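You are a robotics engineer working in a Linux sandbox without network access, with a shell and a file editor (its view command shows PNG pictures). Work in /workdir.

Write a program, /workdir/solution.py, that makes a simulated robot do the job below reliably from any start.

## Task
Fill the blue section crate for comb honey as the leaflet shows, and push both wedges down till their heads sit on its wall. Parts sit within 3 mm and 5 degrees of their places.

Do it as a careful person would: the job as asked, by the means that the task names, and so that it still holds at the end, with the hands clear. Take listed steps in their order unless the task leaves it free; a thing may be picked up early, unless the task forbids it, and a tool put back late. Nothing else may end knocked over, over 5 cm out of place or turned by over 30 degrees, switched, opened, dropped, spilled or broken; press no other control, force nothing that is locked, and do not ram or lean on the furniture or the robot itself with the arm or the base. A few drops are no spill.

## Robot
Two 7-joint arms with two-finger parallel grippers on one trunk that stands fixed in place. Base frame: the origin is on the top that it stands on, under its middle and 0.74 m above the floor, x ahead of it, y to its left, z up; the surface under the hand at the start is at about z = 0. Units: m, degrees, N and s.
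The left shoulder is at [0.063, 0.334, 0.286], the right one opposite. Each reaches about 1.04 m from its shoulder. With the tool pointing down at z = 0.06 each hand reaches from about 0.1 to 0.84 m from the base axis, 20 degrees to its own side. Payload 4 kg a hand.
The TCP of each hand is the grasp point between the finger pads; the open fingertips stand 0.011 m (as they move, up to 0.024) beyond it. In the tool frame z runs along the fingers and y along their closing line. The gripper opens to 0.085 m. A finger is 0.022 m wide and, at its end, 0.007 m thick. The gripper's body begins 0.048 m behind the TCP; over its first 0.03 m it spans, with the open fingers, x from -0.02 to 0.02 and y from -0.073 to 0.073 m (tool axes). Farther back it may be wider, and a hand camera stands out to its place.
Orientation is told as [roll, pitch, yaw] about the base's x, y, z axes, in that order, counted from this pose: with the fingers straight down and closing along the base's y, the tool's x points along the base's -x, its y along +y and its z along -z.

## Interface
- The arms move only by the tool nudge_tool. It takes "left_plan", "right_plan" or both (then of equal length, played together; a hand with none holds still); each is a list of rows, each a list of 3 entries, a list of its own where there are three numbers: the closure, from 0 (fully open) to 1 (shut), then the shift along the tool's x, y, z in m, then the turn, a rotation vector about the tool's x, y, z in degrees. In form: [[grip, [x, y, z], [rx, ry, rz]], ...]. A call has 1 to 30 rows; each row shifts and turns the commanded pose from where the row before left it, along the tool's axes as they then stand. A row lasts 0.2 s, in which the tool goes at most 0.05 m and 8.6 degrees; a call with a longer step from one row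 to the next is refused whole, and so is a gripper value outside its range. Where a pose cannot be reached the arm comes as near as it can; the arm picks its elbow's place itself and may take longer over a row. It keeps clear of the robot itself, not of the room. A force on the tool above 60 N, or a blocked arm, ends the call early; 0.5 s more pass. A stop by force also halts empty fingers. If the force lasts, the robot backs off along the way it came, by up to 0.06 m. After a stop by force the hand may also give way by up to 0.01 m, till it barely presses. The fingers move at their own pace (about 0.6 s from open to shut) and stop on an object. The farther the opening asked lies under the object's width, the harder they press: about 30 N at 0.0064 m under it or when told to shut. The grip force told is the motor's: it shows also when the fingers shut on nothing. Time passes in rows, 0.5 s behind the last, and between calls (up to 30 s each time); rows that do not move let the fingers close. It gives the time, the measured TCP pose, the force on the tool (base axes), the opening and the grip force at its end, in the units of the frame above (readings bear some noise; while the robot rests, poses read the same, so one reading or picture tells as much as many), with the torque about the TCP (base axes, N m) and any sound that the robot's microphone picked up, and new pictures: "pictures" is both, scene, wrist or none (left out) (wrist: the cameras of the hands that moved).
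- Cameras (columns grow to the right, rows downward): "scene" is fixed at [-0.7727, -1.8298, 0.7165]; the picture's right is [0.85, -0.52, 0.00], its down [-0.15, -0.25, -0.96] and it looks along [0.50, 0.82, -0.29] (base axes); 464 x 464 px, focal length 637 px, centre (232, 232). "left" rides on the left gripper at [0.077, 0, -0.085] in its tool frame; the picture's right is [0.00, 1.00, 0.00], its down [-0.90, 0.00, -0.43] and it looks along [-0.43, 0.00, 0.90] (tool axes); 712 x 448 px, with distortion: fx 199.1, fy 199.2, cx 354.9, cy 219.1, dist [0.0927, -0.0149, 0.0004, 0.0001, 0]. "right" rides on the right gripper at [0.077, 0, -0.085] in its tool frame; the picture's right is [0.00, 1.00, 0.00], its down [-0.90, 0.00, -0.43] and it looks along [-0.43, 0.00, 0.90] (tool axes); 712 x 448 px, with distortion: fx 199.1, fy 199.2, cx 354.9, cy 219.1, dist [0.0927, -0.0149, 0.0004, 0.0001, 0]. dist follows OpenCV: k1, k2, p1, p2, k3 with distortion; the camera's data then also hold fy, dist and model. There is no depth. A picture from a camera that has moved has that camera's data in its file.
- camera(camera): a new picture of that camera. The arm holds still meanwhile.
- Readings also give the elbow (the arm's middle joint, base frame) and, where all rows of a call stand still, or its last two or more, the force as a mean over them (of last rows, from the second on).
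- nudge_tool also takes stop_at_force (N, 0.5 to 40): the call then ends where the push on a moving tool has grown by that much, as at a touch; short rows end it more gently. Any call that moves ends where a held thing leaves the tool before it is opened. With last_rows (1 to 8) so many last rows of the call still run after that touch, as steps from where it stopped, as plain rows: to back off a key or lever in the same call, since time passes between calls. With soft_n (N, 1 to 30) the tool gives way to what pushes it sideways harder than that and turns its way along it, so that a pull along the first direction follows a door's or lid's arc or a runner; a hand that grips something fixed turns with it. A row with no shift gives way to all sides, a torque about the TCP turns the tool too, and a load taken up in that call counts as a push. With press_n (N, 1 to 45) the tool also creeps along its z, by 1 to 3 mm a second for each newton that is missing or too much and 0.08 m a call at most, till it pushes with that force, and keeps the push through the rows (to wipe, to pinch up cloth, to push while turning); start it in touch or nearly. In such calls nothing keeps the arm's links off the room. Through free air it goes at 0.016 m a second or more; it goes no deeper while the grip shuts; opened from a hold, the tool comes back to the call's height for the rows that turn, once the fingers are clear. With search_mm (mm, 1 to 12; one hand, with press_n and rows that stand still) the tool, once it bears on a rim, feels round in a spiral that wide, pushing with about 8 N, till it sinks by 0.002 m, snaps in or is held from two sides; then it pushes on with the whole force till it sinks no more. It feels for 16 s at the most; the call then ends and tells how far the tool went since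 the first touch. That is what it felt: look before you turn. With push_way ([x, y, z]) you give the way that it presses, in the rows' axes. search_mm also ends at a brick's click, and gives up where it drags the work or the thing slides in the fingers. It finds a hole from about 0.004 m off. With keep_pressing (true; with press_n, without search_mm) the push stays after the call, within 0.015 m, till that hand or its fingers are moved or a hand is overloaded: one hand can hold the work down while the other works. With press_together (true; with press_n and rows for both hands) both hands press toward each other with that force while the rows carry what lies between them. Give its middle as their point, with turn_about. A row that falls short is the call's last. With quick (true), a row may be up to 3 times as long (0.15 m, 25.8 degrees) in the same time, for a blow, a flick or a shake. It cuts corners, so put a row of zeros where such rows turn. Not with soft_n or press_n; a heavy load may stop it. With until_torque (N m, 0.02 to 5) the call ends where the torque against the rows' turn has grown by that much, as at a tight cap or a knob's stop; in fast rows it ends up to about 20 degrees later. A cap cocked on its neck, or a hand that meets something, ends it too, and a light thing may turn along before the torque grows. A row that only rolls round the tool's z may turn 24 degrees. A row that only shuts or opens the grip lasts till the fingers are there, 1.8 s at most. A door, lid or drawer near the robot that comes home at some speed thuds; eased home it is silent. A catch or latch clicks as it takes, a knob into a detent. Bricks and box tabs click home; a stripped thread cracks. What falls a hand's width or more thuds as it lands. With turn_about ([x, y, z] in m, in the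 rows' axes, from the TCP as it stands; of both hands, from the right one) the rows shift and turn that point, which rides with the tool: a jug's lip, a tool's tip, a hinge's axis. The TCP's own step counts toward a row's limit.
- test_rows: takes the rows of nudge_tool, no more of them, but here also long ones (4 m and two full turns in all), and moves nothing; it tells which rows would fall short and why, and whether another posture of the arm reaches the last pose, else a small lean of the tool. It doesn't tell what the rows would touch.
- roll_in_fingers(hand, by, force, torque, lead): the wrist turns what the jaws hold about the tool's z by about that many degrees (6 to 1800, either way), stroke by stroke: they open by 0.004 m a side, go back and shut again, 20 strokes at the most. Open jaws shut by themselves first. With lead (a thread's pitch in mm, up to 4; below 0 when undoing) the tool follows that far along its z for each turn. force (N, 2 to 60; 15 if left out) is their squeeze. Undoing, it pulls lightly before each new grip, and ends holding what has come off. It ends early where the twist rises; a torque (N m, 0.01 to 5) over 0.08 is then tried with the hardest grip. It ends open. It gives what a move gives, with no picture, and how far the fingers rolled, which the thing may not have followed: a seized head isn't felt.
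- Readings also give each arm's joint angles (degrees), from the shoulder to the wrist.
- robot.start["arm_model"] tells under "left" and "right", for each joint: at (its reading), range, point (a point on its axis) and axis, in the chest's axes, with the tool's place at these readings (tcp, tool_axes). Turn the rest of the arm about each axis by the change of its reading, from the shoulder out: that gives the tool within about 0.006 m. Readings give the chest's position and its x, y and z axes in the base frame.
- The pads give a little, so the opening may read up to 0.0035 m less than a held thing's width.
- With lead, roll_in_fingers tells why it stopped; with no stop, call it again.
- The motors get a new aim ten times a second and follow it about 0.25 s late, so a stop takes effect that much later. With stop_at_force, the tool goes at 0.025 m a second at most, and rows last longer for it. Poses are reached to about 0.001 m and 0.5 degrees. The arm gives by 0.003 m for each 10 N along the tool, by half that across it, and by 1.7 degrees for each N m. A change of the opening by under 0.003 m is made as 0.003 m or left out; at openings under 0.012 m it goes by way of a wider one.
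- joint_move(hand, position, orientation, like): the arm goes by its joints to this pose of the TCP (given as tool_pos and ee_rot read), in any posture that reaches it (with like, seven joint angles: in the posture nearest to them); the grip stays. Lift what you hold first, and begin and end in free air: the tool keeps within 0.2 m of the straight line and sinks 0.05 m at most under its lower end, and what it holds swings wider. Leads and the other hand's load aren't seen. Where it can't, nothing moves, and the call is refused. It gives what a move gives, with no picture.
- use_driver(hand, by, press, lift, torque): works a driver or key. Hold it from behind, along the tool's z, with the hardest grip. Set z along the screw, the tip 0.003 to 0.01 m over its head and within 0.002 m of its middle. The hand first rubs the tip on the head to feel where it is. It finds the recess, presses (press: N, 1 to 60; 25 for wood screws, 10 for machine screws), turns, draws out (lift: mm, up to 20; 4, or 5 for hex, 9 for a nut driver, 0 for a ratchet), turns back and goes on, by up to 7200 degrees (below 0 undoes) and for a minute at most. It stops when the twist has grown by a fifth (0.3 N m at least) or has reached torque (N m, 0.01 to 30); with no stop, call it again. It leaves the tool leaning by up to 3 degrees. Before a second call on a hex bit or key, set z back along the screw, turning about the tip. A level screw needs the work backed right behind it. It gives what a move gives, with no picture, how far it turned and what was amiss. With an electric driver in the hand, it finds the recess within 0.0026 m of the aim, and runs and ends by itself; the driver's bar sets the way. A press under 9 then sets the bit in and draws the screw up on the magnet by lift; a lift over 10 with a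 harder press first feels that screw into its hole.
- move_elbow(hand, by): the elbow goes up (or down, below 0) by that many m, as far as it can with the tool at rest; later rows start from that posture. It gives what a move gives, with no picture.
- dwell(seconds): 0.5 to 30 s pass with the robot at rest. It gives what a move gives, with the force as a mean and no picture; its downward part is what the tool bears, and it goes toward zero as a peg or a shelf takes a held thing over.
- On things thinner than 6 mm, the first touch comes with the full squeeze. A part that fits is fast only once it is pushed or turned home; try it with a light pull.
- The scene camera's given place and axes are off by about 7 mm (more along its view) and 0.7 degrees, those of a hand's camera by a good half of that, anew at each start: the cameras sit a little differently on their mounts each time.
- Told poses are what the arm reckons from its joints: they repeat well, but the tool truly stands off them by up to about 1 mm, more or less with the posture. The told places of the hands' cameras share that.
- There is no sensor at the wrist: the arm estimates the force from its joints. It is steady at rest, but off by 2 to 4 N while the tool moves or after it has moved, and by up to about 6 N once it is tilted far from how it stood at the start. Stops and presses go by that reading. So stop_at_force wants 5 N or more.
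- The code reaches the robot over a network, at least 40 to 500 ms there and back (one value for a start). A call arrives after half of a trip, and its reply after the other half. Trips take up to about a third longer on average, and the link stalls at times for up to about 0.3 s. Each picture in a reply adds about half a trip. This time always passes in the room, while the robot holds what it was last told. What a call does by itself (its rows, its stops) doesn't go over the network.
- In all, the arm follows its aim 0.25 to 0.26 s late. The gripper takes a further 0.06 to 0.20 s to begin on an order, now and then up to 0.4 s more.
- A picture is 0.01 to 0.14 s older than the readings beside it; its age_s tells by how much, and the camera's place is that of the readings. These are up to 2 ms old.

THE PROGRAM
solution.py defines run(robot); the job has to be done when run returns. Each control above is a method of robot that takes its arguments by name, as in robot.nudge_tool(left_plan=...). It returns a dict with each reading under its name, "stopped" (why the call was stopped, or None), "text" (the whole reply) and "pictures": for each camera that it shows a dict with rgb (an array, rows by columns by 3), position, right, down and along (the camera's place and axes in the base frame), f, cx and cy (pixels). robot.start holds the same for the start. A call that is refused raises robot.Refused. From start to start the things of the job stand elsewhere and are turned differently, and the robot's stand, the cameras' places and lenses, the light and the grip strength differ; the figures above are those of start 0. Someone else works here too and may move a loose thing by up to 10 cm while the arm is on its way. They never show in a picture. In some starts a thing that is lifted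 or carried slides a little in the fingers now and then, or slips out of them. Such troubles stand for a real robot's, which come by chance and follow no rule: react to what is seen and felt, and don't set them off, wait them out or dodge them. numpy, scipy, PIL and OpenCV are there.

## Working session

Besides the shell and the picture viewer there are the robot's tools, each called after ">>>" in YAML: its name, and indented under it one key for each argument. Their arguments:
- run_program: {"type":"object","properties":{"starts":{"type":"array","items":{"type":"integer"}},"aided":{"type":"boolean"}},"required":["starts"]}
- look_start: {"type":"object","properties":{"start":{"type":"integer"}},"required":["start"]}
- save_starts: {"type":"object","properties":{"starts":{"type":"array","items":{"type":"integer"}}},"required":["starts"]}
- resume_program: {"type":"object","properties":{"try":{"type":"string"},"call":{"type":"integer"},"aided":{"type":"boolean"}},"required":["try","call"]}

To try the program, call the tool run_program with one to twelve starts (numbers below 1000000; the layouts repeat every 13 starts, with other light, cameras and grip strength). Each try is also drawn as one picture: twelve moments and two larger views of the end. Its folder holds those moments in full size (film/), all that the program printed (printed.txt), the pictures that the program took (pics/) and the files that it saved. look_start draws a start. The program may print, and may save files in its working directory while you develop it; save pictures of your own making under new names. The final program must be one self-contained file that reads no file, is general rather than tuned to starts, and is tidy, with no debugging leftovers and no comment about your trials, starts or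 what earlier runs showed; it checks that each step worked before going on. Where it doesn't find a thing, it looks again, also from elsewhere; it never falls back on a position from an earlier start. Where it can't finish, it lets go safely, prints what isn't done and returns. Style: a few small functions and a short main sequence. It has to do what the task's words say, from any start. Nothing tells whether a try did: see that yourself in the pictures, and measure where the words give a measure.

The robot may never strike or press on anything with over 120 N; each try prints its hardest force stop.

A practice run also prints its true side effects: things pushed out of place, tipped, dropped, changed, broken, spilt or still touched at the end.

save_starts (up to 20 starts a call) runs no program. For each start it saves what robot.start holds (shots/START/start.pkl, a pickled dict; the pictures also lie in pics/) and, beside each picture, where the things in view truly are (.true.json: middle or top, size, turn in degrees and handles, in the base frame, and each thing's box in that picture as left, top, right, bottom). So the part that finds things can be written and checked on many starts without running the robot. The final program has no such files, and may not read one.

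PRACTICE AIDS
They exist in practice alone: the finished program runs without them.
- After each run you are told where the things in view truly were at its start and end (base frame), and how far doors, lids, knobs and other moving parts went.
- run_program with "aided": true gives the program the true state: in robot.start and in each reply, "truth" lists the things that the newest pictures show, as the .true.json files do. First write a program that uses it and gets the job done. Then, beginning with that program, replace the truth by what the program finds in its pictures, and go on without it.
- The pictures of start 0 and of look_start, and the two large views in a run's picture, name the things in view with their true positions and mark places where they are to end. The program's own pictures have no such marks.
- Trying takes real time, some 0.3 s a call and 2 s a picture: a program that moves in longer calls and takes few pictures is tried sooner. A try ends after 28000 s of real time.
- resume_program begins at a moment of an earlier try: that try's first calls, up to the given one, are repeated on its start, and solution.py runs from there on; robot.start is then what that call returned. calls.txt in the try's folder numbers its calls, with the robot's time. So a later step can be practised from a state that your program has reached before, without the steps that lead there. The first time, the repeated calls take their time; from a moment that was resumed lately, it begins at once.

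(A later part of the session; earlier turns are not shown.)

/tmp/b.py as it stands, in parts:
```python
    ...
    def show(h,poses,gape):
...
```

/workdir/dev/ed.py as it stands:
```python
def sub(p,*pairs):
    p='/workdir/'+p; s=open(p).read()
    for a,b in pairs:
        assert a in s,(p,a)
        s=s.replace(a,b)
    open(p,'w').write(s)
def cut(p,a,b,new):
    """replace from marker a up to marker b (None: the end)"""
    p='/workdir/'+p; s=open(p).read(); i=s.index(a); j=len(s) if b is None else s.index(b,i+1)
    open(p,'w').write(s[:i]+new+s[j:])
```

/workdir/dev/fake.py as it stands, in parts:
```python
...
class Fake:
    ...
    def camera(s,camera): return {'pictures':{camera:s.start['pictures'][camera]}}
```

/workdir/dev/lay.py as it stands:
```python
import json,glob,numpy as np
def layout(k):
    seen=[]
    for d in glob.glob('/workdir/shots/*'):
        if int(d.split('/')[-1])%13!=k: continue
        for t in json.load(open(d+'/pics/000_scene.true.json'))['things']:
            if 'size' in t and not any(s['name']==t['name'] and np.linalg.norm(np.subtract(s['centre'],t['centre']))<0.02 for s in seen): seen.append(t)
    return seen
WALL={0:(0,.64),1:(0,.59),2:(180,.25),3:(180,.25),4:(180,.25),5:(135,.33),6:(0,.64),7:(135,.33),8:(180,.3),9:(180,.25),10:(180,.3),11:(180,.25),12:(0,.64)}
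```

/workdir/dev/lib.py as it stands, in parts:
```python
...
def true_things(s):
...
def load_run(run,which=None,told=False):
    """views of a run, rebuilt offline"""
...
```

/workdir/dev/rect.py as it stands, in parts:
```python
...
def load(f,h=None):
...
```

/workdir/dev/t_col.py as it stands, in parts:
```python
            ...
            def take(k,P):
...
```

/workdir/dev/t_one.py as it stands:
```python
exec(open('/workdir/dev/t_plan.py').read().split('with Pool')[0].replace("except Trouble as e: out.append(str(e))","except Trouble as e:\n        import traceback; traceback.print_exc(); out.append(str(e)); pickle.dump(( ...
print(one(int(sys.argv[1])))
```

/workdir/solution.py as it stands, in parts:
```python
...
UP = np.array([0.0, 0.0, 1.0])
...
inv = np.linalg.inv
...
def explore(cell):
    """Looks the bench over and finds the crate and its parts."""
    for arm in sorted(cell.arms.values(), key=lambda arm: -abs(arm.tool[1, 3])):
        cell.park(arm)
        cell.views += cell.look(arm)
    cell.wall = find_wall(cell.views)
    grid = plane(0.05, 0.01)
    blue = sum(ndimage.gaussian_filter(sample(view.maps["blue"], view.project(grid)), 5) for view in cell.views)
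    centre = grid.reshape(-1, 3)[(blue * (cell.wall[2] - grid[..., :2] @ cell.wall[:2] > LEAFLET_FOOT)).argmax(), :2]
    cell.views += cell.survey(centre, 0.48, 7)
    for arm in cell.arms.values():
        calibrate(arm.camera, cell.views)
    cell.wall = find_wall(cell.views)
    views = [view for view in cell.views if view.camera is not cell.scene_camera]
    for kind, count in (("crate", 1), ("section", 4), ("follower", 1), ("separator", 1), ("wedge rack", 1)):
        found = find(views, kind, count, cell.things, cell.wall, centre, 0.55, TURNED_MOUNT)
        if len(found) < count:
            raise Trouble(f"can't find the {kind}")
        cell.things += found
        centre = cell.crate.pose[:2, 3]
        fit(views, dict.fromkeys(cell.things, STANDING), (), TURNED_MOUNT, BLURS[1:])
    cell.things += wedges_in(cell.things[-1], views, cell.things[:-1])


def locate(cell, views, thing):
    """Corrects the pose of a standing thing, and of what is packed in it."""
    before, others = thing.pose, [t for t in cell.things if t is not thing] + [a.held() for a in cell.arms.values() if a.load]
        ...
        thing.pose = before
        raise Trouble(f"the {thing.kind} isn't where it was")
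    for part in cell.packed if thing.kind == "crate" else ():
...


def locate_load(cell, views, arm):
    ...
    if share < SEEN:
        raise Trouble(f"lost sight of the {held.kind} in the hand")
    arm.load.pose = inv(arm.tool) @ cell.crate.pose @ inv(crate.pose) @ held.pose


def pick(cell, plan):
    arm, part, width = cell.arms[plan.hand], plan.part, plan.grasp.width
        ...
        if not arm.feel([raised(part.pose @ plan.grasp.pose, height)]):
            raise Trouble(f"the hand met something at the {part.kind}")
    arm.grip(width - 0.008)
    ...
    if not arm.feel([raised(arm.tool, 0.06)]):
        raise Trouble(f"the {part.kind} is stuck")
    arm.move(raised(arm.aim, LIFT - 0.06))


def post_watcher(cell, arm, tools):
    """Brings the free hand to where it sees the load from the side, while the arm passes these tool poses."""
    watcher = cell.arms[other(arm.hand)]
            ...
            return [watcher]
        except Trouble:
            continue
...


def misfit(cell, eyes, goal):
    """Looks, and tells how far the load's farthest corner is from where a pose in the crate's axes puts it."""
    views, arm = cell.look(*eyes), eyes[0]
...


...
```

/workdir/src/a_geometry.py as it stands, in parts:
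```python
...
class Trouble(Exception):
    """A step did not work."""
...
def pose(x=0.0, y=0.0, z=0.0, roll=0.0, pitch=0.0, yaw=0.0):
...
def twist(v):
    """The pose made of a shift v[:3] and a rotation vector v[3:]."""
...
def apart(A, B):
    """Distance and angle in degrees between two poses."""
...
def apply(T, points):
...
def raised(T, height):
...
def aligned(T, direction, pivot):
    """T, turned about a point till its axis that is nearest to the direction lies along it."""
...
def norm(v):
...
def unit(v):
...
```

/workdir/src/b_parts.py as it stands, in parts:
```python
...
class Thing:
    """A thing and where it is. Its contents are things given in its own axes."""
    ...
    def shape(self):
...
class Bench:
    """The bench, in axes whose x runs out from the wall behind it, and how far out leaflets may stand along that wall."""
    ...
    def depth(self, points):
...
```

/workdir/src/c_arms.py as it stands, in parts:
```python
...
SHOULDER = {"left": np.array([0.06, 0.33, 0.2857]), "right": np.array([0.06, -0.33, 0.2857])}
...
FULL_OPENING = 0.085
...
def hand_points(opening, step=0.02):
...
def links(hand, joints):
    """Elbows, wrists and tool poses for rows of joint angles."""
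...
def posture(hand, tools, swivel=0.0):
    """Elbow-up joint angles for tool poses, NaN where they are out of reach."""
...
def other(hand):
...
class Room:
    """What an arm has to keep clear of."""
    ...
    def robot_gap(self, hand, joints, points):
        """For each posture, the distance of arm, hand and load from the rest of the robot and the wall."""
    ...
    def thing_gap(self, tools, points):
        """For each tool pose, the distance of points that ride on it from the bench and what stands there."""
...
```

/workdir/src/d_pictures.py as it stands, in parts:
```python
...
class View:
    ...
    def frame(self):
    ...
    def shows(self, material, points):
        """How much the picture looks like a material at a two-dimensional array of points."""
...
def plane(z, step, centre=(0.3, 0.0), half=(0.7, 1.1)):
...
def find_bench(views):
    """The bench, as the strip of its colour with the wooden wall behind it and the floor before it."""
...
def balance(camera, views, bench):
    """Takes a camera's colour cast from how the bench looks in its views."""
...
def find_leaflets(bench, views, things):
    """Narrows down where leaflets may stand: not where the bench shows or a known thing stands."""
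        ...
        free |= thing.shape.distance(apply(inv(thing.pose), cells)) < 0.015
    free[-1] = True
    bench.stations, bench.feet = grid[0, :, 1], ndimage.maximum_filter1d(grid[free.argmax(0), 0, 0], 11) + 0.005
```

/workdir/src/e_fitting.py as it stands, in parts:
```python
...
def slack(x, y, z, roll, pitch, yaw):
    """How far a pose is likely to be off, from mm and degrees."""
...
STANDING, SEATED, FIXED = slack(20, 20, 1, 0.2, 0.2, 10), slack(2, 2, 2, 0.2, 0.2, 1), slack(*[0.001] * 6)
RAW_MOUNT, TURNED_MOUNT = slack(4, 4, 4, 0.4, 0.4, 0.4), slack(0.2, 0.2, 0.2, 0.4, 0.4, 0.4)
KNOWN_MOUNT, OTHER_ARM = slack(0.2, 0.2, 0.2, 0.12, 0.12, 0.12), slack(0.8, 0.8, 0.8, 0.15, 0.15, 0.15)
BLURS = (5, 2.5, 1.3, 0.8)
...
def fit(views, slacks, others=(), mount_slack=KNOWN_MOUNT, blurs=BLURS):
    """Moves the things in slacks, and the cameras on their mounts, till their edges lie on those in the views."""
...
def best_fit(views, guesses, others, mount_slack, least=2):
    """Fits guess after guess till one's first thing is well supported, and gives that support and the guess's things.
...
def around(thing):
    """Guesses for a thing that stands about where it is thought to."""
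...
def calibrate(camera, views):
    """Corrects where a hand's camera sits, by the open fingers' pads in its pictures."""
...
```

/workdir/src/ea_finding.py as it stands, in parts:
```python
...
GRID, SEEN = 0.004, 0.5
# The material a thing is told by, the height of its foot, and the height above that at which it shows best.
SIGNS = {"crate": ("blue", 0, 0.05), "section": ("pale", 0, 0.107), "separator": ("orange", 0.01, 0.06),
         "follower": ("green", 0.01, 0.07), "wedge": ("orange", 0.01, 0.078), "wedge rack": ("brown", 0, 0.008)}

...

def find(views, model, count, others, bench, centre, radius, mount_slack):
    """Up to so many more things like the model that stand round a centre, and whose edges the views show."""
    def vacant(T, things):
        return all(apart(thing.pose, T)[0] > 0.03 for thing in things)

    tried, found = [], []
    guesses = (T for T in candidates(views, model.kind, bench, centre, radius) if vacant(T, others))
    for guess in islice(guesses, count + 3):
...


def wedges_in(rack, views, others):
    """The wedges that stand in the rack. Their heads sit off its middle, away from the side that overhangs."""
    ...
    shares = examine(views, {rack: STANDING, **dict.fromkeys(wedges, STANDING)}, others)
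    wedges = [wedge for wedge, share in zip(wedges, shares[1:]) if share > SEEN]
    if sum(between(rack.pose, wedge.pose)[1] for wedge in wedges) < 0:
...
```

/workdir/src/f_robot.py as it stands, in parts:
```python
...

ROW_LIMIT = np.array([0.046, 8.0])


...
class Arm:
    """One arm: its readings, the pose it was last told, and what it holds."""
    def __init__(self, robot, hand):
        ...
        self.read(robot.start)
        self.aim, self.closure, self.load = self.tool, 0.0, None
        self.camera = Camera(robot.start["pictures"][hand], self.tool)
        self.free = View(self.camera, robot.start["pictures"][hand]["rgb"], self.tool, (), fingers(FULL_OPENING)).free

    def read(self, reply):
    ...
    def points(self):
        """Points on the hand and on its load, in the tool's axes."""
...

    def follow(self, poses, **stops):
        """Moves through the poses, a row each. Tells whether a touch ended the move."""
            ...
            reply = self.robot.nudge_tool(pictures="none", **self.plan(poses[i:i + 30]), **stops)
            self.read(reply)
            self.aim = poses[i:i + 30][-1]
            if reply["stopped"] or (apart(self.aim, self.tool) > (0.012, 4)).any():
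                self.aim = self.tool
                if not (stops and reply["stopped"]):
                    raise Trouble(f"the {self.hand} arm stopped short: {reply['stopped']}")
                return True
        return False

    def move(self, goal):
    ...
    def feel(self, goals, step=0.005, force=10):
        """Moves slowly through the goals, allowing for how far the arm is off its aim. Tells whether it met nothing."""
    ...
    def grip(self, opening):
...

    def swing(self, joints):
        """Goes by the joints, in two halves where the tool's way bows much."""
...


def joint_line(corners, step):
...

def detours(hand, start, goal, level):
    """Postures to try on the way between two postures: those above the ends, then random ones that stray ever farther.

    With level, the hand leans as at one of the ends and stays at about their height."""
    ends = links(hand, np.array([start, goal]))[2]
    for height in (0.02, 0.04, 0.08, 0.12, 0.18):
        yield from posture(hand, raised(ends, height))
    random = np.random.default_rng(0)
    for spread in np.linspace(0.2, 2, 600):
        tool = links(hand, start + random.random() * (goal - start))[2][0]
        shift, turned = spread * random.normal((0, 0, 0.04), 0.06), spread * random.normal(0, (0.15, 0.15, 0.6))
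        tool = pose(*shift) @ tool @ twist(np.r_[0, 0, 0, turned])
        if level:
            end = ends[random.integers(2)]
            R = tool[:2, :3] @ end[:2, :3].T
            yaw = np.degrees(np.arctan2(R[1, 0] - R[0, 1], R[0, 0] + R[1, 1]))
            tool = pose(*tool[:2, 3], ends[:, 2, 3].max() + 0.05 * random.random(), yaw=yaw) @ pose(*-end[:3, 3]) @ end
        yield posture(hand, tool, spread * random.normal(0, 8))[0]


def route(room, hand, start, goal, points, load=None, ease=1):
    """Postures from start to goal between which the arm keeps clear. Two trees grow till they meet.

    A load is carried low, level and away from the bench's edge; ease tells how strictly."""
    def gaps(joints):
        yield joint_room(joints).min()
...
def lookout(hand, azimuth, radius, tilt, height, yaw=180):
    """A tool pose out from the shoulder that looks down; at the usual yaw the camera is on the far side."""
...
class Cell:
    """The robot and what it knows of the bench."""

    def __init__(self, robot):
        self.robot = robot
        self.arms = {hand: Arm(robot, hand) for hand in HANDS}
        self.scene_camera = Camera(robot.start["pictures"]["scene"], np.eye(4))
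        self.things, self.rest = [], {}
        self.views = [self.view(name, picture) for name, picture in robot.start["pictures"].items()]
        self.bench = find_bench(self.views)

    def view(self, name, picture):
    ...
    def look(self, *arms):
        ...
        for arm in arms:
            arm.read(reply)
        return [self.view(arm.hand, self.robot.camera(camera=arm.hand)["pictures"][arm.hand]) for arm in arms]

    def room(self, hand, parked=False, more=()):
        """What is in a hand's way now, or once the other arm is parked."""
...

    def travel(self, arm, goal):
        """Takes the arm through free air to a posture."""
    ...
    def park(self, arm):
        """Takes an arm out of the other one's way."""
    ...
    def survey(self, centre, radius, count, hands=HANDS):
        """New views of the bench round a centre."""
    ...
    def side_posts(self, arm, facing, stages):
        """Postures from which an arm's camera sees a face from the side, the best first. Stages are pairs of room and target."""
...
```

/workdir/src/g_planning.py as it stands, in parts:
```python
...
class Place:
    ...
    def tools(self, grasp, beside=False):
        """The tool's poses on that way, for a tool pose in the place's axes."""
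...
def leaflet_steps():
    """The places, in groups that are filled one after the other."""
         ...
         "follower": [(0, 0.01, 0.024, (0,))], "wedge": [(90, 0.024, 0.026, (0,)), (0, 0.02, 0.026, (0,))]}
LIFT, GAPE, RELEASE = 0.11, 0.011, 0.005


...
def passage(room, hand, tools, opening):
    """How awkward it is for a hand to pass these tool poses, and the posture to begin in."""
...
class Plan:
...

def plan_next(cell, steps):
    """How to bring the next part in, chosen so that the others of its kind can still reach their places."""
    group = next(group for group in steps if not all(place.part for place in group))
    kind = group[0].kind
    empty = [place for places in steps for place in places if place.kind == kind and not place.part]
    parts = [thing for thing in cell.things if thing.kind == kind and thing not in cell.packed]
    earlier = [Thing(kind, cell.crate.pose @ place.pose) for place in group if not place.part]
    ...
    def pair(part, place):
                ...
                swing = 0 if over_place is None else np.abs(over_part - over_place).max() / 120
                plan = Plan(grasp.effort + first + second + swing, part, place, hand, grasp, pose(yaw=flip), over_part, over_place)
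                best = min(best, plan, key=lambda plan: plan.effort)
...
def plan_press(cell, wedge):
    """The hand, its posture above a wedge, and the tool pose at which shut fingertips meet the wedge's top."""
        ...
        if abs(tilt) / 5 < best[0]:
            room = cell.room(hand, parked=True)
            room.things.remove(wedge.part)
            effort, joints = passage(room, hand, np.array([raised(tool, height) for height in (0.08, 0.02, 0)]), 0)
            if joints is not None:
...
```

```bash
cd /workdir; cat > src/h_job.py <<'EOF'

# ---------------------------------------------------------------- knowing where things are

STOCK = {"crate": 1, "section": 4, "separator": 1, "follower": 1, "wedge rack": 1, "wedge": 2}


def park_both(cell):
    views = []
    for arm in sorted(cell.arms.values(), key=lambda arm: -abs(arm.tool[1, 3])):
        cell.park(arm)
        views += cell.look(arm)
    return views


def blue_spot(views, bench):
    grid = plane(0.05, 0.01)
    blue = sum(ndimage.gaussian_filter(view.shows("blue", grid), 5) for view in views)
    return grid.reshape(-1, 3)[(blue * (bench.depth(grid) > 0.26)).argmax(), :2]


def get_bearings(cell):
    """Finds the bench and the crate's whereabouts, and learns how the hands' cameras sit and see. Gives the views taken."""
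    views = cell.start_views + park_both(cell)
    cell.bench = find_bench(views)
    cell.centre = blue_spot(views, cell.bench)
    views += cell.survey(cell.centre, 0.48, 7)
    for arm in cell.arms.values():
        calibrate(arm.camera, views)
        balance(arm.camera, views, cell.bench)
    cell.bench, cell.start_views = find_bench(views), None
    return [view for view in views if view.camera is not cell.scene_camera]


def missing(cell, kind):
    return STOCK[kind] - sum(thing.kind == kind for holder in cell.things for thing in (holder, *holder.contents))


def search(cell, views):
    """Adds the missing things that the views show."""
    for kind in STOCK:
        if missing(cell, kind) and kind == "wedge":
            for rack in [thing for thing in cell.things if thing.kind == "wedge rack"]:
                cell.things += wedges_in(rack, views, [thing for thing in cell.things if thing is not rack])
        elif missing(cell, kind):
            model = Thing(kind, None, cell.contents() if kind == "crate" else ())
            cell.things += find(views, model, missing(cell, kind), cell.things, cell.bench, cell.centre, 0.6, TURNED_MOUNT)
            fit(views, dict.fromkeys(cell.things, STANDING), (), TURNED_MOUNT, BLURS[2:])
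        if kind == "crate" and not missing(cell, kind):
            cell.centre = cell.crate.pose[:2, 3]


def take_stock(cell):
    """Looks the bench over. Forgets what isn't where it was, and searches for what is missing, if need be from other places."""
    views = get_bearings(cell) if cell.start_views else park_both(cell) + cell.survey(cell.centre, 0.48, 7)
    for thing in list(cell.things):
        try:
            locate(cell, views, thing)
        except Trouble:
            cell.things.remove(thing)
    for aside in (0, 0.3, -0.3, None):
        search(cell, views)
        if not any(missing(cell, kind) for kind in STOCK):
            return find_leaflets(cell.bench, views, cell.things)
        if aside is not None:
            views += cell.survey(cell.centre + aside * cell.bench.frame[:2, 1], 0.25, 4)
    raise Trouble("can't find the " + " and the ".join(kind for kind in STOCK if missing(cell, kind)))


def locate(cell, views, thing):
    """Corrects the pose of a standing thing."""
    others = [t for t in cell.things if t is not thing] + [arm.held() for arm in cell.arms.values() if arm.load]
    share, seen = best_fit(views, around(replace(thing, pose=aligned(thing.pose, UP, thing.pose[:3, 3]))), others, OTHER_ARM)
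    if share < SEEN:
        raise Trouble(f"the {thing.kind} isn't where it was")
    thing.pose = seen.pose


def locate_load(cell, views, arm):
    """Corrects how the load sits in the fingers, where it may have slid and swung."""
    closing, pads, crate = np.abs(arm.load.pose[1, :3]), arm.tool @ pose(z=0.012), cell.crate
    firm, loose = (slack(*(0.5 + 6 * k * (1 - closing)), *(0.4 + 4 * k * closing)) for k in (0, 1 if len(views) > 1 else 0.2))
    slides = [(0, 0, firm, BLURS[2:]), (0, 0, loose, BLURS[2:]), (0, 0, loose, BLURS)]
    slides += [(drop, turned, loose, BLURS) for turned in (0, 8, -8, 16, -16, 26, -26, 38, -38) for drop in (0.003, 0.01)]
    guesses = (({Thing(arm.load.kind, raised(pads @ pose(pitch=turned) @ inv(pads) @ arm.held().pose, -drop)): play,
                 replace(crate): slack(1, 1, 1, 0.2, 0.2, 0.5)}, blurs) for drop, turned, play, blurs in slides)
    share, held, seen = best_fit(views, guesses, [thing for thing in cell.things if thing is not crate], OTHER_ARM, 3)
    if share < SEEN:
        raise Trouble(f"lost sight of the {held.kind} in the hand")
    arm.load.pose = inv(arm.tool) @ crate.pose @ inv(seen.pose) @ held.pose


def seated(cell, views, place):
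    """Measures a packed part against the crate, and tells whether it sits in its place."""
    crate = replace(cell.crate, contents=tuple(part for part in cell.crate.contents if part is not place.part))
    guesses = [({Thing(place.kind, raised(crate.pose @ place.pose, up)): SEATED, replace(crate): SEATED}, blurs)
               for up, blurs in ((0, BLURS[2:]), (0, BLURS), (0.008, BLURS))]
    share, part, crate = best_fit(views, guesses, [thing for thing in cell.things if thing.kind != "crate"], OTHER_ARM)
    seen = inv(crate.pose) @ part.pose
    if share > SEEN:
        cell.pack(place, seen)
    return share > SEEN and (apart(seen, place.pose) < (0.003, 5)).all()


# ---------------------------------------------------------------- the job

def pick(cell, plan):
    arm, part, width = cell.arms[plan.hand], plan.part, plan.grasp.width
    cell.park(cell.arms[other(plan.hand)])
    arm.grip(width + GAPE)
    cell.travel(arm, plan.over_part)
    for height in (0.03, 0):
        locate(cell, cell.look(arm), part)
        if not arm.feel([raised(part.pose @ plan.grasp.pose, height)]):
            raise Trouble(f"the hand met something at the {part.kind}")
    arm.take(part, width)
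    cell.things.remove(part)
    if not arm.feel([raised(arm.tool, 0.06)]):
        raise Trouble(f"the {part.kind} is stuck")
    arm.move(raised(arm.aim, LIFT - 0.06))


def put_back(cell, plan):
    """Sets the held part down where it was taken."""
    arm = cell.arms[plan.hand]
    cell.travel(arm, plan.over_part)
    arm.feel([raised(plan.part.pose @ inv(arm.load.pose), height) for height in (0.07, 0.001)])
    arm.release()
    cell.things.append(plan.part)


def post_watcher(cell, arm, tools):
    """Brings the free hand to where it sees the load from the side, while the arm passes these tool poses."""
    watcher = cell.arms[other(arm.hand)]
    watcher.grip(FULL_OPENING)
    now, low = cell.room(watcher.hand), posture(arm.hand, tools[-1])[0]
    stages = [(now, arm.held().middle - 0.04 * UP)]
    if np.isfinite(low).all():
        stages.append((replace(now, other_arm=low), tools[-1][:3, 3] * (1, 1, 0) + 0.085 * UP))
    for joints in islice(cell.side_posts(watcher, arm.tool[:3, 1], stages), 4):
        with suppress(Trouble):
            cell.travel(watcher, joints)
            return [watcher]
    return []


def misfit(cell, eyes, goal):
    """Looks, and tells how far the load's farthest corner is from where a pose in the crate's axes puts it."""
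    views, arm = cell.look(*eyes), eyes[0]
    locate(cell, views, cell.crate)
    locate_load(cell, views, arm)
    corners = arm.load.shape.corners.reshape(-1, 3)
    return norm(apply(arm.held().pose, corners) - apply(cell.crate.pose @ goal, corners)).max()


def lower(cell, eyes, legs):
    """Takes the load through the legs of its way in, with a look after each. Tells whether it arrived; if not, it backs out."""
    arm, passed = eyes[0], legs[0][:1]

    def carry(leg):
        return arm.feel([cell.crate.pose @ T @ inv(arm.load.pose) for T in leg], 0.004)

    misfit(cell, eyes, legs[0][0])
    for leg in legs:
        free = carry(leg)
        off = misfit(cell, eyes, leg[-1])
        if free and 0.002 < off and len(passed) < 3:
            free = carry(leg[-1:])
            off = misfit(cell, eyes, leg[-1])
        if off > (0.007 if leg is legs[-1] and arm.load.kind == "wedge" else 0.004) or not (free or leg is legs[-1]):
            carry(passed[::-1])
            return False
        passed = passed + leg
    return True


def insert(cell, plan):
    arm, place = cell.arms[plan.hand], plan.place
    cell.travel(arm, plan.over_place)
    beside = any(mate.part for group in cell.steps if place in group for mate in group)
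    planned = place.tools(plan.flip @ plan.grasp.pose, beside)
    eyes = [arm] + post_watcher(cell, arm, [cell.crate.pose @ leg[-1] for leg in planned])
    legs = [[T @ inv(plan.grasp.pose) for T in leg] for leg in planned]
    if not any(lower(cell, eyes, legs) for _ in range(3)):
        raise Trouble(f"the {place.kind} doesn't go in")
    arm.release()
    cell.pack(place, place.pose)
    seated(cell, cell.look(*eyes), place)


def fetch_next(cell):
    """Brings the next part into the crate. If that fails with the part still in the hand, it goes back."""
    plan = plan_next(cell)
    arm = cell.arms[plan.hand]
    try:
        pick(cell, plan)
        insert(cell, plan)
    except Trouble:
        cell.misses.append(plan)
        with suppress(Trouble):
            if arm.load:
                arm.rise()
                cell.park(cell.arms[other(plan.hand)])
                put_back(cell, plan)
        raise


def press(cell, place):
    """Pushes a wedge down with the shut fingertips till they feel its head sit on the wall."""
    hand, above, touch = plan_press(cell, place)
    arm = cell.arms[hand]
    cell.park(cell.arms[other(hand)])
    arm.grip(0)
    cell.travel(arm, above)
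    locate(cell, cell.look(arm), cell.crate)
    seat = cell.crate.pose @ touch
    arm.feel([raised(seat, 0.035)])
    for force in (20, 35):
        arm.feel([raised(seat, -0.0004 * force)], 0.003, force)
        left = arm.tool[2, 3] - seat[2, 3]
        arm.move(raised(seat, max(left, 0) + 0.005))
        if left < 0.002:
            return arm.move(raised(seat, 0.08))
    raise Trouble("a wedge doesn't go down")


def free_hands(cell):
    for arm in cell.arms.values():
        with suppress(Trouble):
            if arm.squeeze > 5:
                arm.release()
            arm.rise()


def run(robot):
    cell = Cell(robot, leaflet_steps())
    for _ in range(ATTEMPTS):
        try:
            take_stock(cell)
            while not all(place.part for place in cell.places):
                fetch_next(cell)
            for place in cell.steps[-1]:
                press(cell, place)
            views = cell.survey(cell.crate.pose[:2, 3], 0.15, 4)
            locate(cell, views, cell.crate)
            undone = [place.name for place in cell.places if not seated(cell, views, place)]
            break
        except Trouble as trouble:
            print("Trouble:", trouble)
            undone = [place.name for place in cell.places if not place.part] or ["a wedge"]
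            free_hands(cell)
    print("Not in its place: " + ", ".join(undone) if undone else "The crate is filled and wedged.")
EOF
python - <<'EOF'
exec(open('/workdir/dev/ed.py').read())
sub('src/h_job.py',("def pick(cell, plan):","ATTEMPTS = 6\n\n\ndef pick(cell, plan):"))
sub('src/ea_finding.py',("    wedges = [wedge for wedge, share in zip(wedges, shares[1:]) if share > SEEN]","    wedges = [wedge for wedge, share in zip(wedges, shares[1:]) if share > SEEN and vacant(wedge.pose, others)]"),
('''    def vacant(T, things):
        return all(apart(thing.pose, T)[0] > 0.03 for thing in things)

''',''),("def find(",'''def vacant(T, things):
    return all(apart(thing.pose, T)[0] > 0.03 for thing in things)


def find('''))
sub('src/f_robot.py',("ROW_LIMIT = np.array([0.046, 8.0])","ROW_LIMIT = np.array([0.046, 8.0])\nLIFT, GAPE, RELEASE = 0.11, 0.011, 0.005"),
("self.aim, self.closure, self.load = self.tool, 0.0, None\n","self.aim, self.closure, self.load, self.hold = self.tool, 0.0, None, 0.0\n"),
('''            self.read(reply)
            self.aim = poses[i:i + 30][-1]
            if reply["stopped"] or (apart(self.aim, self.tool) > (0.012, 4)).any():
                self.aim = self.tool
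                if not (stops and reply["stopped"]):
                    raise Trouble(f"the {self.hand} arm stopped short: {reply['stopped']}")
                return True
        return False
''','''            if not self.arrived(reply, poses[i:i + 30][-1]):
                if stops and reply["stopped"]:
                    return True
                raise Trouble(f"the {self.hand} arm stopped short: {reply['stopped']}")
        return False
'''),
("    def follow(self, poses, **stops):",'''    def arrived(self, reply, aim):
        """Takes in the reply to a move, and tells whether the tool got to its aim."""
        self.read(reply)
        there = not reply["stopped"] and (apart(aim, self.tool) < (0.012, 4)).all()
        self.aim = aim if there else self.tool
        self.check_hold()
        return there

    def check_hold(self):
        if self.load and self.opening < self.hold - 0.002:
            self.dropped, self.load = self.held(), None
            raise Trouble(f"the {self.dropped.kind} slipped out")

    def follow(self, poses, **stops):'''),
('''        self.read(reply)
        self.aim = self.tool
        if reply["stopped"]:
            raise Trouble(f"the {self.hand} arm stopped short: {reply['stopped']}")
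''','''        if not self.arrived(reply, goal):
            raise Trouble(f"the {self.hand} arm stopped short: {reply['stopped']}")
        self.aim = self.tool
'''),
("    def swing(self, joints):",'''    def take(self, part, width):
        self.grip(width - 0.008)
        if abs(self.opening - width) > min(0.004, width / 2):
            raise Trouble(f"the grip missed the {part.kind}")
        self.hold, self.load = self.opening, Thing(part.kind, aligned(inv(self.tool) @ part.pose, np.eye(3)[1], np.zeros(3)))
        self.load.pose[1, 3] = 0

    def release(self):
        """Opens the fingers a little and draws them off what they held."""
        away, self.load = self.held().pose[:3, 2] if self.load else UP, None
        self.grip(self.opening + RELEASE)
        self.feel([pose(*0.03 * away) @ self.tool])
        self.move(raised(self.aim, 0.05))

    def rise(self):
        """Goes straight up till hand and load are above what stands on the bench."""
        self.feel([raised(self.tool, max(0.15 - apply(self.tool, self.points())[:, 2].min(), 0))])

    def swing(self, joints):'''),
('''    def __init__(self, robot):
        self.robot = robot
''','''    def __init__(self, robot, steps):
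        self.robot, self.steps, self.places = robot, steps, [place for group in steps for place in group]
'''),("self.things, self.rest = [], {}","self.things, self.misses, self.rest, self.centre = [], [], {}, None"),
("self.views = [self.view(","self.start_views = [self.view("),("find_bench(self.views)","find_bench(self.start_views)"),
("            arm.read(reply)\n","            arm.read(reply)\n            arm.check_hold()\n"),
("    def travel(self, arm, goal):",'''    def contents(self):
        return tuple(place.part for place in self.places if place.part)

    def pack(self, place, T):
        """Notes that a place is filled, with its part's pose in the crate's axes."""
        place.part = Thing(place.kind, T)
        self.crate.contents = self.contents()

    def travel(self, arm, goal):'''))
sub('src/g_planning.py',("LIFT, GAPE, RELEASE = 0.11, 0.011, 0.005\n",""),("def plan_next(cell, steps):","def plan_next(cell):"),
("for group in steps if","for group in cell.steps if"),("[place for places in steps for place in places if place.kind","[place for place in cell.places if place.kind"),
(" and thing not in cell.packed",""),
('''                plan = Plan(grasp.effort + first + second + swing,''','''                again = sum(miss.part is part and miss.hand == hand and apart(miss.grasp.pose, grasp.pose)[1] < 25 for miss in cell.misses)
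                plan = Plan(grasp.effort + first + second + swing + 5 * again,'''),
('''            room = cell.room(hand, parked=True)
            room.things.remove(wedge.part)
            effort, joints = passage(room, hand, np.array([raised(tool, height) for height in (0.08, 0.02, 0)]), 0)''','''            effort, joints = passage(cell.room(hand, parked=True), hand, np.array([raised(tool, up) for up in (0.08, 0.02, 0.006)]), 0)'''))
EOF
cat > dev/t_plan.py <<'EOF'
exec(open('/workdir/dev/lib.py').read()); exec(open('/workdir/dev/fake.py').read())
import time
from multiprocessing import Pool
cv2.setNumThreads(1)
def setup(s):
    st=pickle.load(open(f'/workdir/shots/{s}/start.pkl','rb')); cell=Cell(Fake(st),leaflet_steps())
    park_both(cell); cell.things=true_things(s)
    cell.bench=Bench(*pickle.load(open(sorted(glob.glob(f'/workdir/dev/bench{s%13}_*'))[0],'rb')))
    return cell
def one(s):
    t0=time.time(); out=[]
    try:
        cell=setup(s)
        for _ in range(8):
            p=plan_next(cell); arm=cell.arms[p.hand]
            tool=p.grasp.pose; tilt=np.degrees(np.arccos(-tool[2,2]))
            out.append(f"{p.hand[0]}{p.effort:.0f}/{tilt:.0f}")
            cell.park(cell.arms[other(p.hand)]); arm.grip(p.grasp.width+GAPE); cell.travel(arm,p.over_part)
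            cell.things.remove(p.part); arm.load=Thing(p.part.kind,inv(p.grasp.pose)); cs=route(cell.room(arm.hand),arm.hand,arm.joints,p.over_place,arm.points(),arm.load)
            L=links(arm.hand,joint_line(cs,3))[2]@arm.load.pose; z,t=L[:,2,3].max()*100,np.degrees(np.arccos(L[:,2,2].clip(-1,1).min()))
            if z>15.5 or t>9: out[-1]+=f"(z{z:.0f},t{t:.0f})"
            arm.swing(p.over_place)
            tl=[cell.crate.pose@leg[-1] for leg in p.place.tools(p.flip@p.grasp.pose)]; w=post_watcher(cell,arm,tl)
            d=(w[0].tool@w[0].camera.mount)[:3,3]-tl[1][:3,3] if w else None
            out[-1]+=f"[{norm(d)*100:.0f},{abs(unit(d)@tl[1][:3,1]):.1f}]" if w else '[-]'; arm.load=None
            cell.pack(p.place,p.place.pose)
        for w in cell.steps[-1]:
            h,q,T=plan_press(cell,w); out.append(f"P{h[0]}{np.degrees(np.arccos(-T[2,2].round(6))):.0f}")
    except Trouble as e: out.append(str(e))
    return f"{s%13} "+' '.join(out)+f' {time.time()-t0:.0f}s'
if __name__=='__main__':
  with Pool(2) as p:
    for l in p.imap(one,[int(a) for a in sys.argv[1:]] or [0,1,2,3,4,5,6,20,8,9,10,11,12]): print(l,flush=True)
EOF
rm dev/t_one.py; OMP_NUM_THREADS=1 python dev/t_plan.py
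```

```text
0 r9/20[32,0.5] r13/20[28,0.7] l9/20[36,0.4] r5/0[37,0.6] l4/10[28,0.5] r6/10[31,0.7] r10/20[31,0.5] r4/10[28,1.0] Pr0 Pl0 60s
1 l5/0(z16,t2)[29,0.6] l15/40(z17,t2)[-] l12/30[37,0.7] l11/20[30,0.9] r3/0[30,0.7] l2/0[28,0.8] l11/0(z17,t2)[28,0.9] l3/0[27,0.8] Pr0 Pl0 108s
2 l6/10[28,0.4] l8/30[28,0.8] l3/10[30,0.7] r5/30[25,0.5] l3/0[31,0.7] l3/0[28,0.8] l2/10[27,1.0] l0/0[30,0.9] Pl0 Pl0 39s
3 l5/0[35,0.5] r15/40[26,0.8] r8/30[31,1.0] l7/30[26,0.8] r6/0[29,0.7] l3/10[30,0.7] r3/10[29,0.9] l0/0[31,0.9] Pr15 Pl0 42s
4 l7/0[36,0.4] r10/30[31,1.0] r8/30[25,0.9] r5/0[27,0.6] l4/10[26,0.8] l3/10[25,0.5] r3/10[28,1.0] l0/0[30,0.9] Pr0 Pl0 51s
5 l3/0[32,0.6] l1/0[29,0.8] l1/0[29,0.8] l3/0[28,0.8] l2/0[28,0.8] l1/0[23,0.8] l0/0[27,1.0] l0/0[28,0.9] Pl0 Pl0 17s
6 l3/0[37,0.5] r6/0[28,0.8] r2/0[29,0.8] r6/10[32,0.8] l4/0[30,0.6] r1/0[31,0.8] l6/0[33,1.0] l5/0[32,0.9] Pl0 Pl0 33s
7 l3/0[27,0.8] l1/0[33,0.8] l1/0[33,0.8] r8/30[26,0.9] l3/0[28,0.8] l3/0[27,0.8] l3/10[27,0.9] l2/0[28,1.0] Pl0 Pl0 39s
8 l3/0[28,0.5] l12/20[29,0.8] l5/20[30,0.8] r7/30[27,0.8] l3/0[32,0.8] l2/0[28,0.8] l2/20[27,1.0] l0/0[27,1.0] Pl0 Pl0 33s
9 l3/0[38,0.7] r6/30[28,0.9] r2/10[30,0.9] r19/30[30,0.9] l7/40[29,1.0] l3/0[27,1.0] l4/30[27,0.8] l1/0[26,0.8] Pl0 Pl0 36s
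10 l4/10[27,0.8] l7/30[39,1.0] l5/20[28,0.9] l12/20[34,1.0] l3/0[29,1.0] l2/0[27,0.8] l2/0[31,0.8] l1/0[36,0.7] Pl0 Pl0 34s
11 l8/20[27,0.6] r7/20[30,0.4] r2/10[31,0.8] r5/0[32,0.8] r2/0[34,0.7] l5/0[28,0.8] l2/10[27,1.0] l1/0[31,0.9] Pr0 Pr0 36s
12 r3/0[35,1.0] r5/30[32,1.0] r4/20[28,1.0] r11/30[34,0.9] r7/20[30,0.9] r3/10[24,1.0] r6/30[27,0.7] r1/0[27,0.5] Pr0 Pr15 46s
```

```bash
cd /workdir; python - <<'EOF'
exec(open('/workdir/dev/ed.py').read())
sub('src/d_pictures.py',("    free[-1] = True\n","    for post in (*SHOULDER.values(), 0):\n        free |= norm((cells - post)[..., :2]) < 0.065\n    free[-1] = True\n"))
EOF
cat runs/014_start33/log.txt; cat > /tmp/a.py <<'EOF'
exec(open('/workdir/dev/lib.py').read()); exec(open('/workdir/dev/fake.py').read())
vs=load_run('014_start33'); b=find_bench(vs[:3]); d=vs[-1].d
print(b.frame[:2,3],{h:(a['joints'],a['tool'][:3,3]) for h,a in d['arms'].items()})
room=Room(b,[],d['arms']['right']['joints']); q=d['arms']['left']['joints']; P=hand_points(0.085)
print(room.robot_gap('left',q,P),room.thing_gap(links('left',q)[2],P))
for a in (90, 75, 60, 45, 30, 105, 120, 15, 0):
    j=posture('left',lookout('left',a,0.3,0,0.34)); print(a,j.round(),room.robot_gap('left',j,P),room.thing_gap(links('left',j)[2],P))
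j=posture('left',lookout('left',45,0.3,0,0.34))[0]
L=joint_line([q,j],10); print(np.c_[L.round(),room.robot_gap('left',L,P),room.thing_gap(links('left',L)[2],P)])
EOF
OMP_NUM_THREADS=1 python /tmp/a.py
```

```text
[9]   travel right [-90.  -1.  -0. 102.  -0.  80.  -0.] off [ 4.  0.  4. -0.  0.  0.  0.]
[10] TROUBLE no free way for the left arm
[-0.212  0.212] {'left': (array([125.8, -35.9,  64.6,  92.8,  32.9, 102.2, 121.7]), array([0.364, 0.258, 0.39 ])), 'right': (array([-86.1,  -1.3,   4.2, 101.8,   0.1,  79.6,   0. ]), array([ 0.06, -0.63,  0.34]))}
[0.023] [0.141]
90 [[-90.  -1.  -0. 102.  -0.  80.   0.]] [-0.196] [0.058]
75 [[-75.  -1.   0. 102.   0.  80.   0.]] [-0.124] [0.058]
60 [[-60.  -1.   0. 102.   0.  80.   0.]] [-0.043] [0.058]
45 [[-45.  -1.  -0. 102.  -0.  80.  -0.]] [0.036] [0.058]
30 [[-30.  -1.   0. 102.   0.  80.   0.]] [0.06] [0.058]
105 [[-105.   -1.   -0.  102.   -0.   80.    0.]] [-0.249] [0.058]
120 [[-120.   -1.    0.  102.    0.   80.    0.]] [-0.285] [0.059]
15 [[-15.  -1.   0. 102.   0.  80.   0.]] [0.057] [0.058]
0 [[  0.  -1.   0. 102.   0.  80.   0.]] [0.056] [0.082]
[[116.    -34.     61.     93.     31.    101.    115.     -0.013   0.12 ]
 [107.    -32.     57.     94.     29.    100.    108.     -0.043   0.121]
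 [ 97.    -30.     54.     94.     27.     98.    101.     -0.067   0.128]
 [ 88.    -28.     50.     95.     26.     97.     95.     -0.084   0.134]
 [ 78.    -26.     47.     95.     24.     96.     88.     -0.094   0.138]
 [ 69.    -24.     43.     96.     22.     95.     81.     -0.097   0.14 ]
 [ 59.    -22.     39.     96.     20.     93.     74.     -0.093   0.14 ]
 [ 50.    -21.     36.     97.     18.     92.     68.     -0.085   0.139]
 [ 40.    -19.     32.     97.     16.     91.     61.     -0.072   0.136]
 [ 31.    -17.     29.     98.     15.     90.     54.     -0.055   0.132]
 [ 21.    -15.     25.     98.     13.     88.     47.     -0.036   0.126]
 [ 12.    -13.     22.     99.     11.     87.     41.     -0.016   0.119]
 [  2.    -11.     18.     99.      9.     86.     34.      0.004   0.11 ]
 [ -7.     -9.     14.    100.      7.     85.     27.      0.022   0.101]
 [-17.     -7.     11.    100.      5.     83.     20.      0.038   0.091]
 [-26.     -5.      7.    101.      4.     82.     14.      0.05    0.08 ]
 [-36.     -3.      4.    101.      2.     81.      7.      0.056   0.07 ]
 [-45.     -1.     -0.    102.     -0.     80.     -0.      0.036   0.058]]
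```

```bash
cd /workdir; python - <<'EOF'
exec(open('/workdir/dev/ed.py').read())
cut('src/f_robot.py','def detours','def route','''def detours(hand, start, goal, level):
    """Postures to try on the way between two: above the ends, with the upper arm upright, then random ones ever farther off.

    With level, the hand leans as it does at one of the ends and stays at about their height."""
    ends = links(hand, np.array([start, goal]))[2]
    for height in (0.02, 0.04, 0.08, 0.12, 0.18):
        yield from posture(hand, raised(ends, height))
    for end, lean in product((start, goal), (0.5, 0)):
        yield end * (1, lean, 1, 1, 1, 1, 1)
    random = np.random.default_rng(0)
    for spread in np.linspace(0.2, 2, 500):
        joints = start + random.random() * (goal - start)
        shift, turned = spread * random.normal((0, 0, 0.04), 0.06), spread * random.normal(0, (0.15, 0.15, 0.6))
        tool = pose(*shift) @ links(hand, joints)[2][0] @ twist(np.r_[0, 0, 0, turned])
        if level:
            end = ends[random.integers(2)]
            R = tool[:2, :3] @ end[:2, :3].T
            yaw = np.degrees(np.arctan2(R[1, 0] - R[0, 1], R[0, 0] + R[1, 1]))
            tool = pose(*tool[:2, 3], ends[:, 2, 3].max() + 0.05 * random.random(), yaw=yaw) @ pose(*-end[:3, 3]) @ end
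        yield posture(hand, tool, spread * random.normal(0, 8))[0]
        if spread > 0.5 and not level:
            yield joints + spread * random.normal(0, 15, 7)


''')
EOF
ls shots | tr '\n' ' '
```

```text
0 1 10 11 12 13 14 15 16 17 18 19 2 20 21 22 23 24 25 26 27 28 29 3 30 31 32 33 34 35 36 37 38 4 44 46 5 6 8 9 
```

>>> save_starts:
  starts: [33,46,59,72,31,44,57,70,27,40,53,66,30,43,56,69,34,47,60,73]

```text
shots/33: start.pkl, pics/000_scene.true.json, pics/000_right.true.json, pics/000_left.true.json
shots/46: start.pkl, pics/000_scene.true.json, pics/000_right.true.json, pics/000_left.true.json
shots/59: start.pkl, pics/000_scene.true.json, pics/000_right.true.json, pics/000_left.true.json
shots/72: start.pkl, pics/000_scene.true.json, pics/000_right.true.json, pics/000_left.true.json
shots/31: start.pkl, pics/000_scene.true.json, pics/000_right.true.json, pics/000_left.true.json
shots/44: start.pkl, pics/000_scene.true.json, pics/000_right.true.json, pics/000_left.true.json
shots/57: start.pkl, pics/000_scene.true.json, pics/000_right.true.json, pics/000_left.true.json
shots/70: start.pkl, pics/000_scene.true.json, pics/000_right.true.json, pics/000_left.true.json
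shots/27: start.pkl, pics/000_scene.true.json, pics/000_right.true.json, pics/000_left.true.json
shots/40: start.pkl, pics/000_scene.true.json, pics/000_right.true.json, pics/000_left.true.json
shots/53: start.pkl, pics/000_scene.true.json, pics/000_right.true.json, pics/000_left.true.json
shots/66: start.pkl, pics/000_scene.true.json, pics/000_right.true.json, pics/000_left.true.json
shots/30: start.pkl, pics/000_scene.true.json, pics/000_right.true.json, pics/000_left.true.json
shots/43: start.pkl, pics/000_scene.true.json, pics/000_right.true.json, pics/000_left.true.json
shots/56: start.pkl, pics/000_scene.true.json, pics/000_right.true.json, pics/000_left.true.json
shots/69: start.pkl, pics/000_scene.true.json, pics/000_right.true.json, pics/000_left.true.json
shots/34: start.pkl, pics/000_scene.true.json, pics/000_right.true.json, pics/000_left.true.json
shots/47: start.pkl, pics/000_scene.true.json, pics/000_right.true.json, pics/000_left.true.json
shots/60: start.pkl, pics/000_scene.true.json, pics/000_right.true.json, pics/000_left.true.json
shots/73: start.pkl, pics/000_scene.true.json, pics/000_right.true.json, pics/000_left.true.json
```

```bash
cd /workdir; cat > dev/t_start.py <<'EOF'
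# parking and survey from every saved start; checks the way against the true things and the best known bench
exec(open('/workdir/dev/lib.py').read()); exec(open('/workdir/dev/fake.py').read())
import time,os
from multiprocessing import Pool
cv2.setNumThreads(1)
def one(s):
    st=pickle.load(open(f'/workdir/shots/{s}/start.pkl','rb')); t0=time.time(); cell=Cell(Fake(st),leaflet_steps())
    true=Bench(*pickle.load(open(sorted(glob.glob(f'/workdir/dev/bench{s%13}_*'))[-1 if s%13!=4 else 0],'rb'))); tt=true_things(s); worst=[9,9]; db=inv(true.frame)@cell.bench.frame
    for arm in cell.arms.values():
        def sw(j,arm=arm,old=arm.swing):
            L=joint_line([arm.joints,j],3); room=Room(true,tt,cell.arms[other(arm.hand)].joints)
            worst[:]=np.minimum(worst,(room.robot_gap(arm.hand,L,arm.points()).min(),room.thing_gap(links(arm.hand,L)[2],arm.points()).min())); Arm.swing(arm,j)
        arm.swing=sw
    try:
        park_both(cell); c=[t for t in tt if t.kind=='crate'][0].pose[:2,3]; n=len(cell.survey(c,0.48,7)); r='ok'
    except Trouble as e: r=str(e)
    return s%13,f"{s%13}/{s} {r} bench {db[0,3]*100:.0f},{np.degrees(db[1,0]):.0f} gaps {worst[0]*1000:.0f} {worst[1]*1000:.0f} {time.time()-t0:.0f}s"
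with Pool(2) as p: print(' | '.join(l for _,l in sorted(p.map(one,[int(d) for d in os.listdir('/workdir/shots')]))))
EOF
OMP_NUM_THREADS=1 python dev/t_start.py
```

```text
0/0 ok bench -2,-2 gaps 39 34 2s | 0/13 ok bench -1,0 gaps 37 34 1s | 0/26 ok bench 2,1 gaps 61 40 2s | 1/1 ok bench 0,0 gaps 56 48 1s | 1/14 ok bench 0,0 gaps 48 -23 2s | 1/27 ok bench 0,0 gaps 51 33 2s | 1/40 ok bench 1,0 gaps 56 -5 1s | 1/53 ok bench -0,0 gaps 56 33 1s | 1/66 ok bench 0,0 gaps 30 5 1s | 2/15 ok bench 0,0 gaps 73 81 2s | 2/2 ok bench -0,0 gaps 73 81 1s | 2/28 ok bench 0,0 gaps 73 81 1s | 3/16 ok bench -0,0 gaps 73 99 1s | 3/29 ok bench -0,-1 gaps 57 99 2s | 3/3 ok bench 0,0 gaps 73 99 1s | 4/17 ok bench 4,0 gaps 168 99 1s | 4/30 ok bench -0,0 gaps 168 99 1s | 4/4 ok bench -1,1 gaps 73 99 1s | 4/43 ok bench -0,0 gaps 73 99 2s | 4/56 ok bench 1,0 gaps 168 99 2s | 4/69 ok bench -0,0 gaps 168 99 1s | 5/18 ok bench 0,0 gaps 44 47 1s | 5/31 ok bench 0,0 gaps 44 47 1s | 5/44 ok bench -1,-1 gaps 44 45 1s | 5/5 ok bench 0,0 gaps 44 42 1s | 5/57 ok bench 0,0 gaps 44 47 1s | 5/70 ok bench 2,1 gaps 50 47 1s | 6/19 ok bench 0,0 gaps 57 63 2s | 6/32 ok bench -1,0 gaps 57 38 2s | 6/6 ok bench -1,0 gaps 57 65 1s | 7/20 ok bench 0,0 gaps 34 45 1s | 7/33 ok bench -2,0 gaps 6 45 2s | 7/46 ok bench -1,0 gaps 34 45 1s | 7/59 ok bench 2,1 gaps -55 4 12s | 7/72 ok bench -0,0 gaps 34 45 1s | 8/21 ok bench 0,0 gaps 67 48 2s | 8/34 ok bench -0,1 gaps 67 48 1s | 8/47 ok bench 0,0 gaps 67 48 1s | 8/60 ok bench 0,0 gaps 67 48 1s | 8/73 ok bench -1,0 gaps 67 48 2s | 8/8 ok bench -1,0 gaps 67 48 1s | 9/22 ok bench 0,0 gaps 73 99 1s | 9/35 ok bench 0,0 gaps 73 99 2s | 9/9 ok bench 0,0 gaps 73 99 2s | 10/10 ok bench 0,0 gaps 67 48 2s | 10/23 ok bench -0,0 gaps 67 48 2s | 10/36 ok bench -0,0 gaps 67 48 1s | 11/11 ok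 bench 2,0 gaps 57 99 2s | 11/24 ok bench 0,0 gaps 57 99 1s | 11/37 ok bench 2,0 gaps 57 99 1s | 12/12 ok bench 0,0 gaps 28 33 1s | 12/25 ok bench 0,0 gaps 30 33 1s | 12/38 ok bench -1,0 gaps 25 33 2s
```

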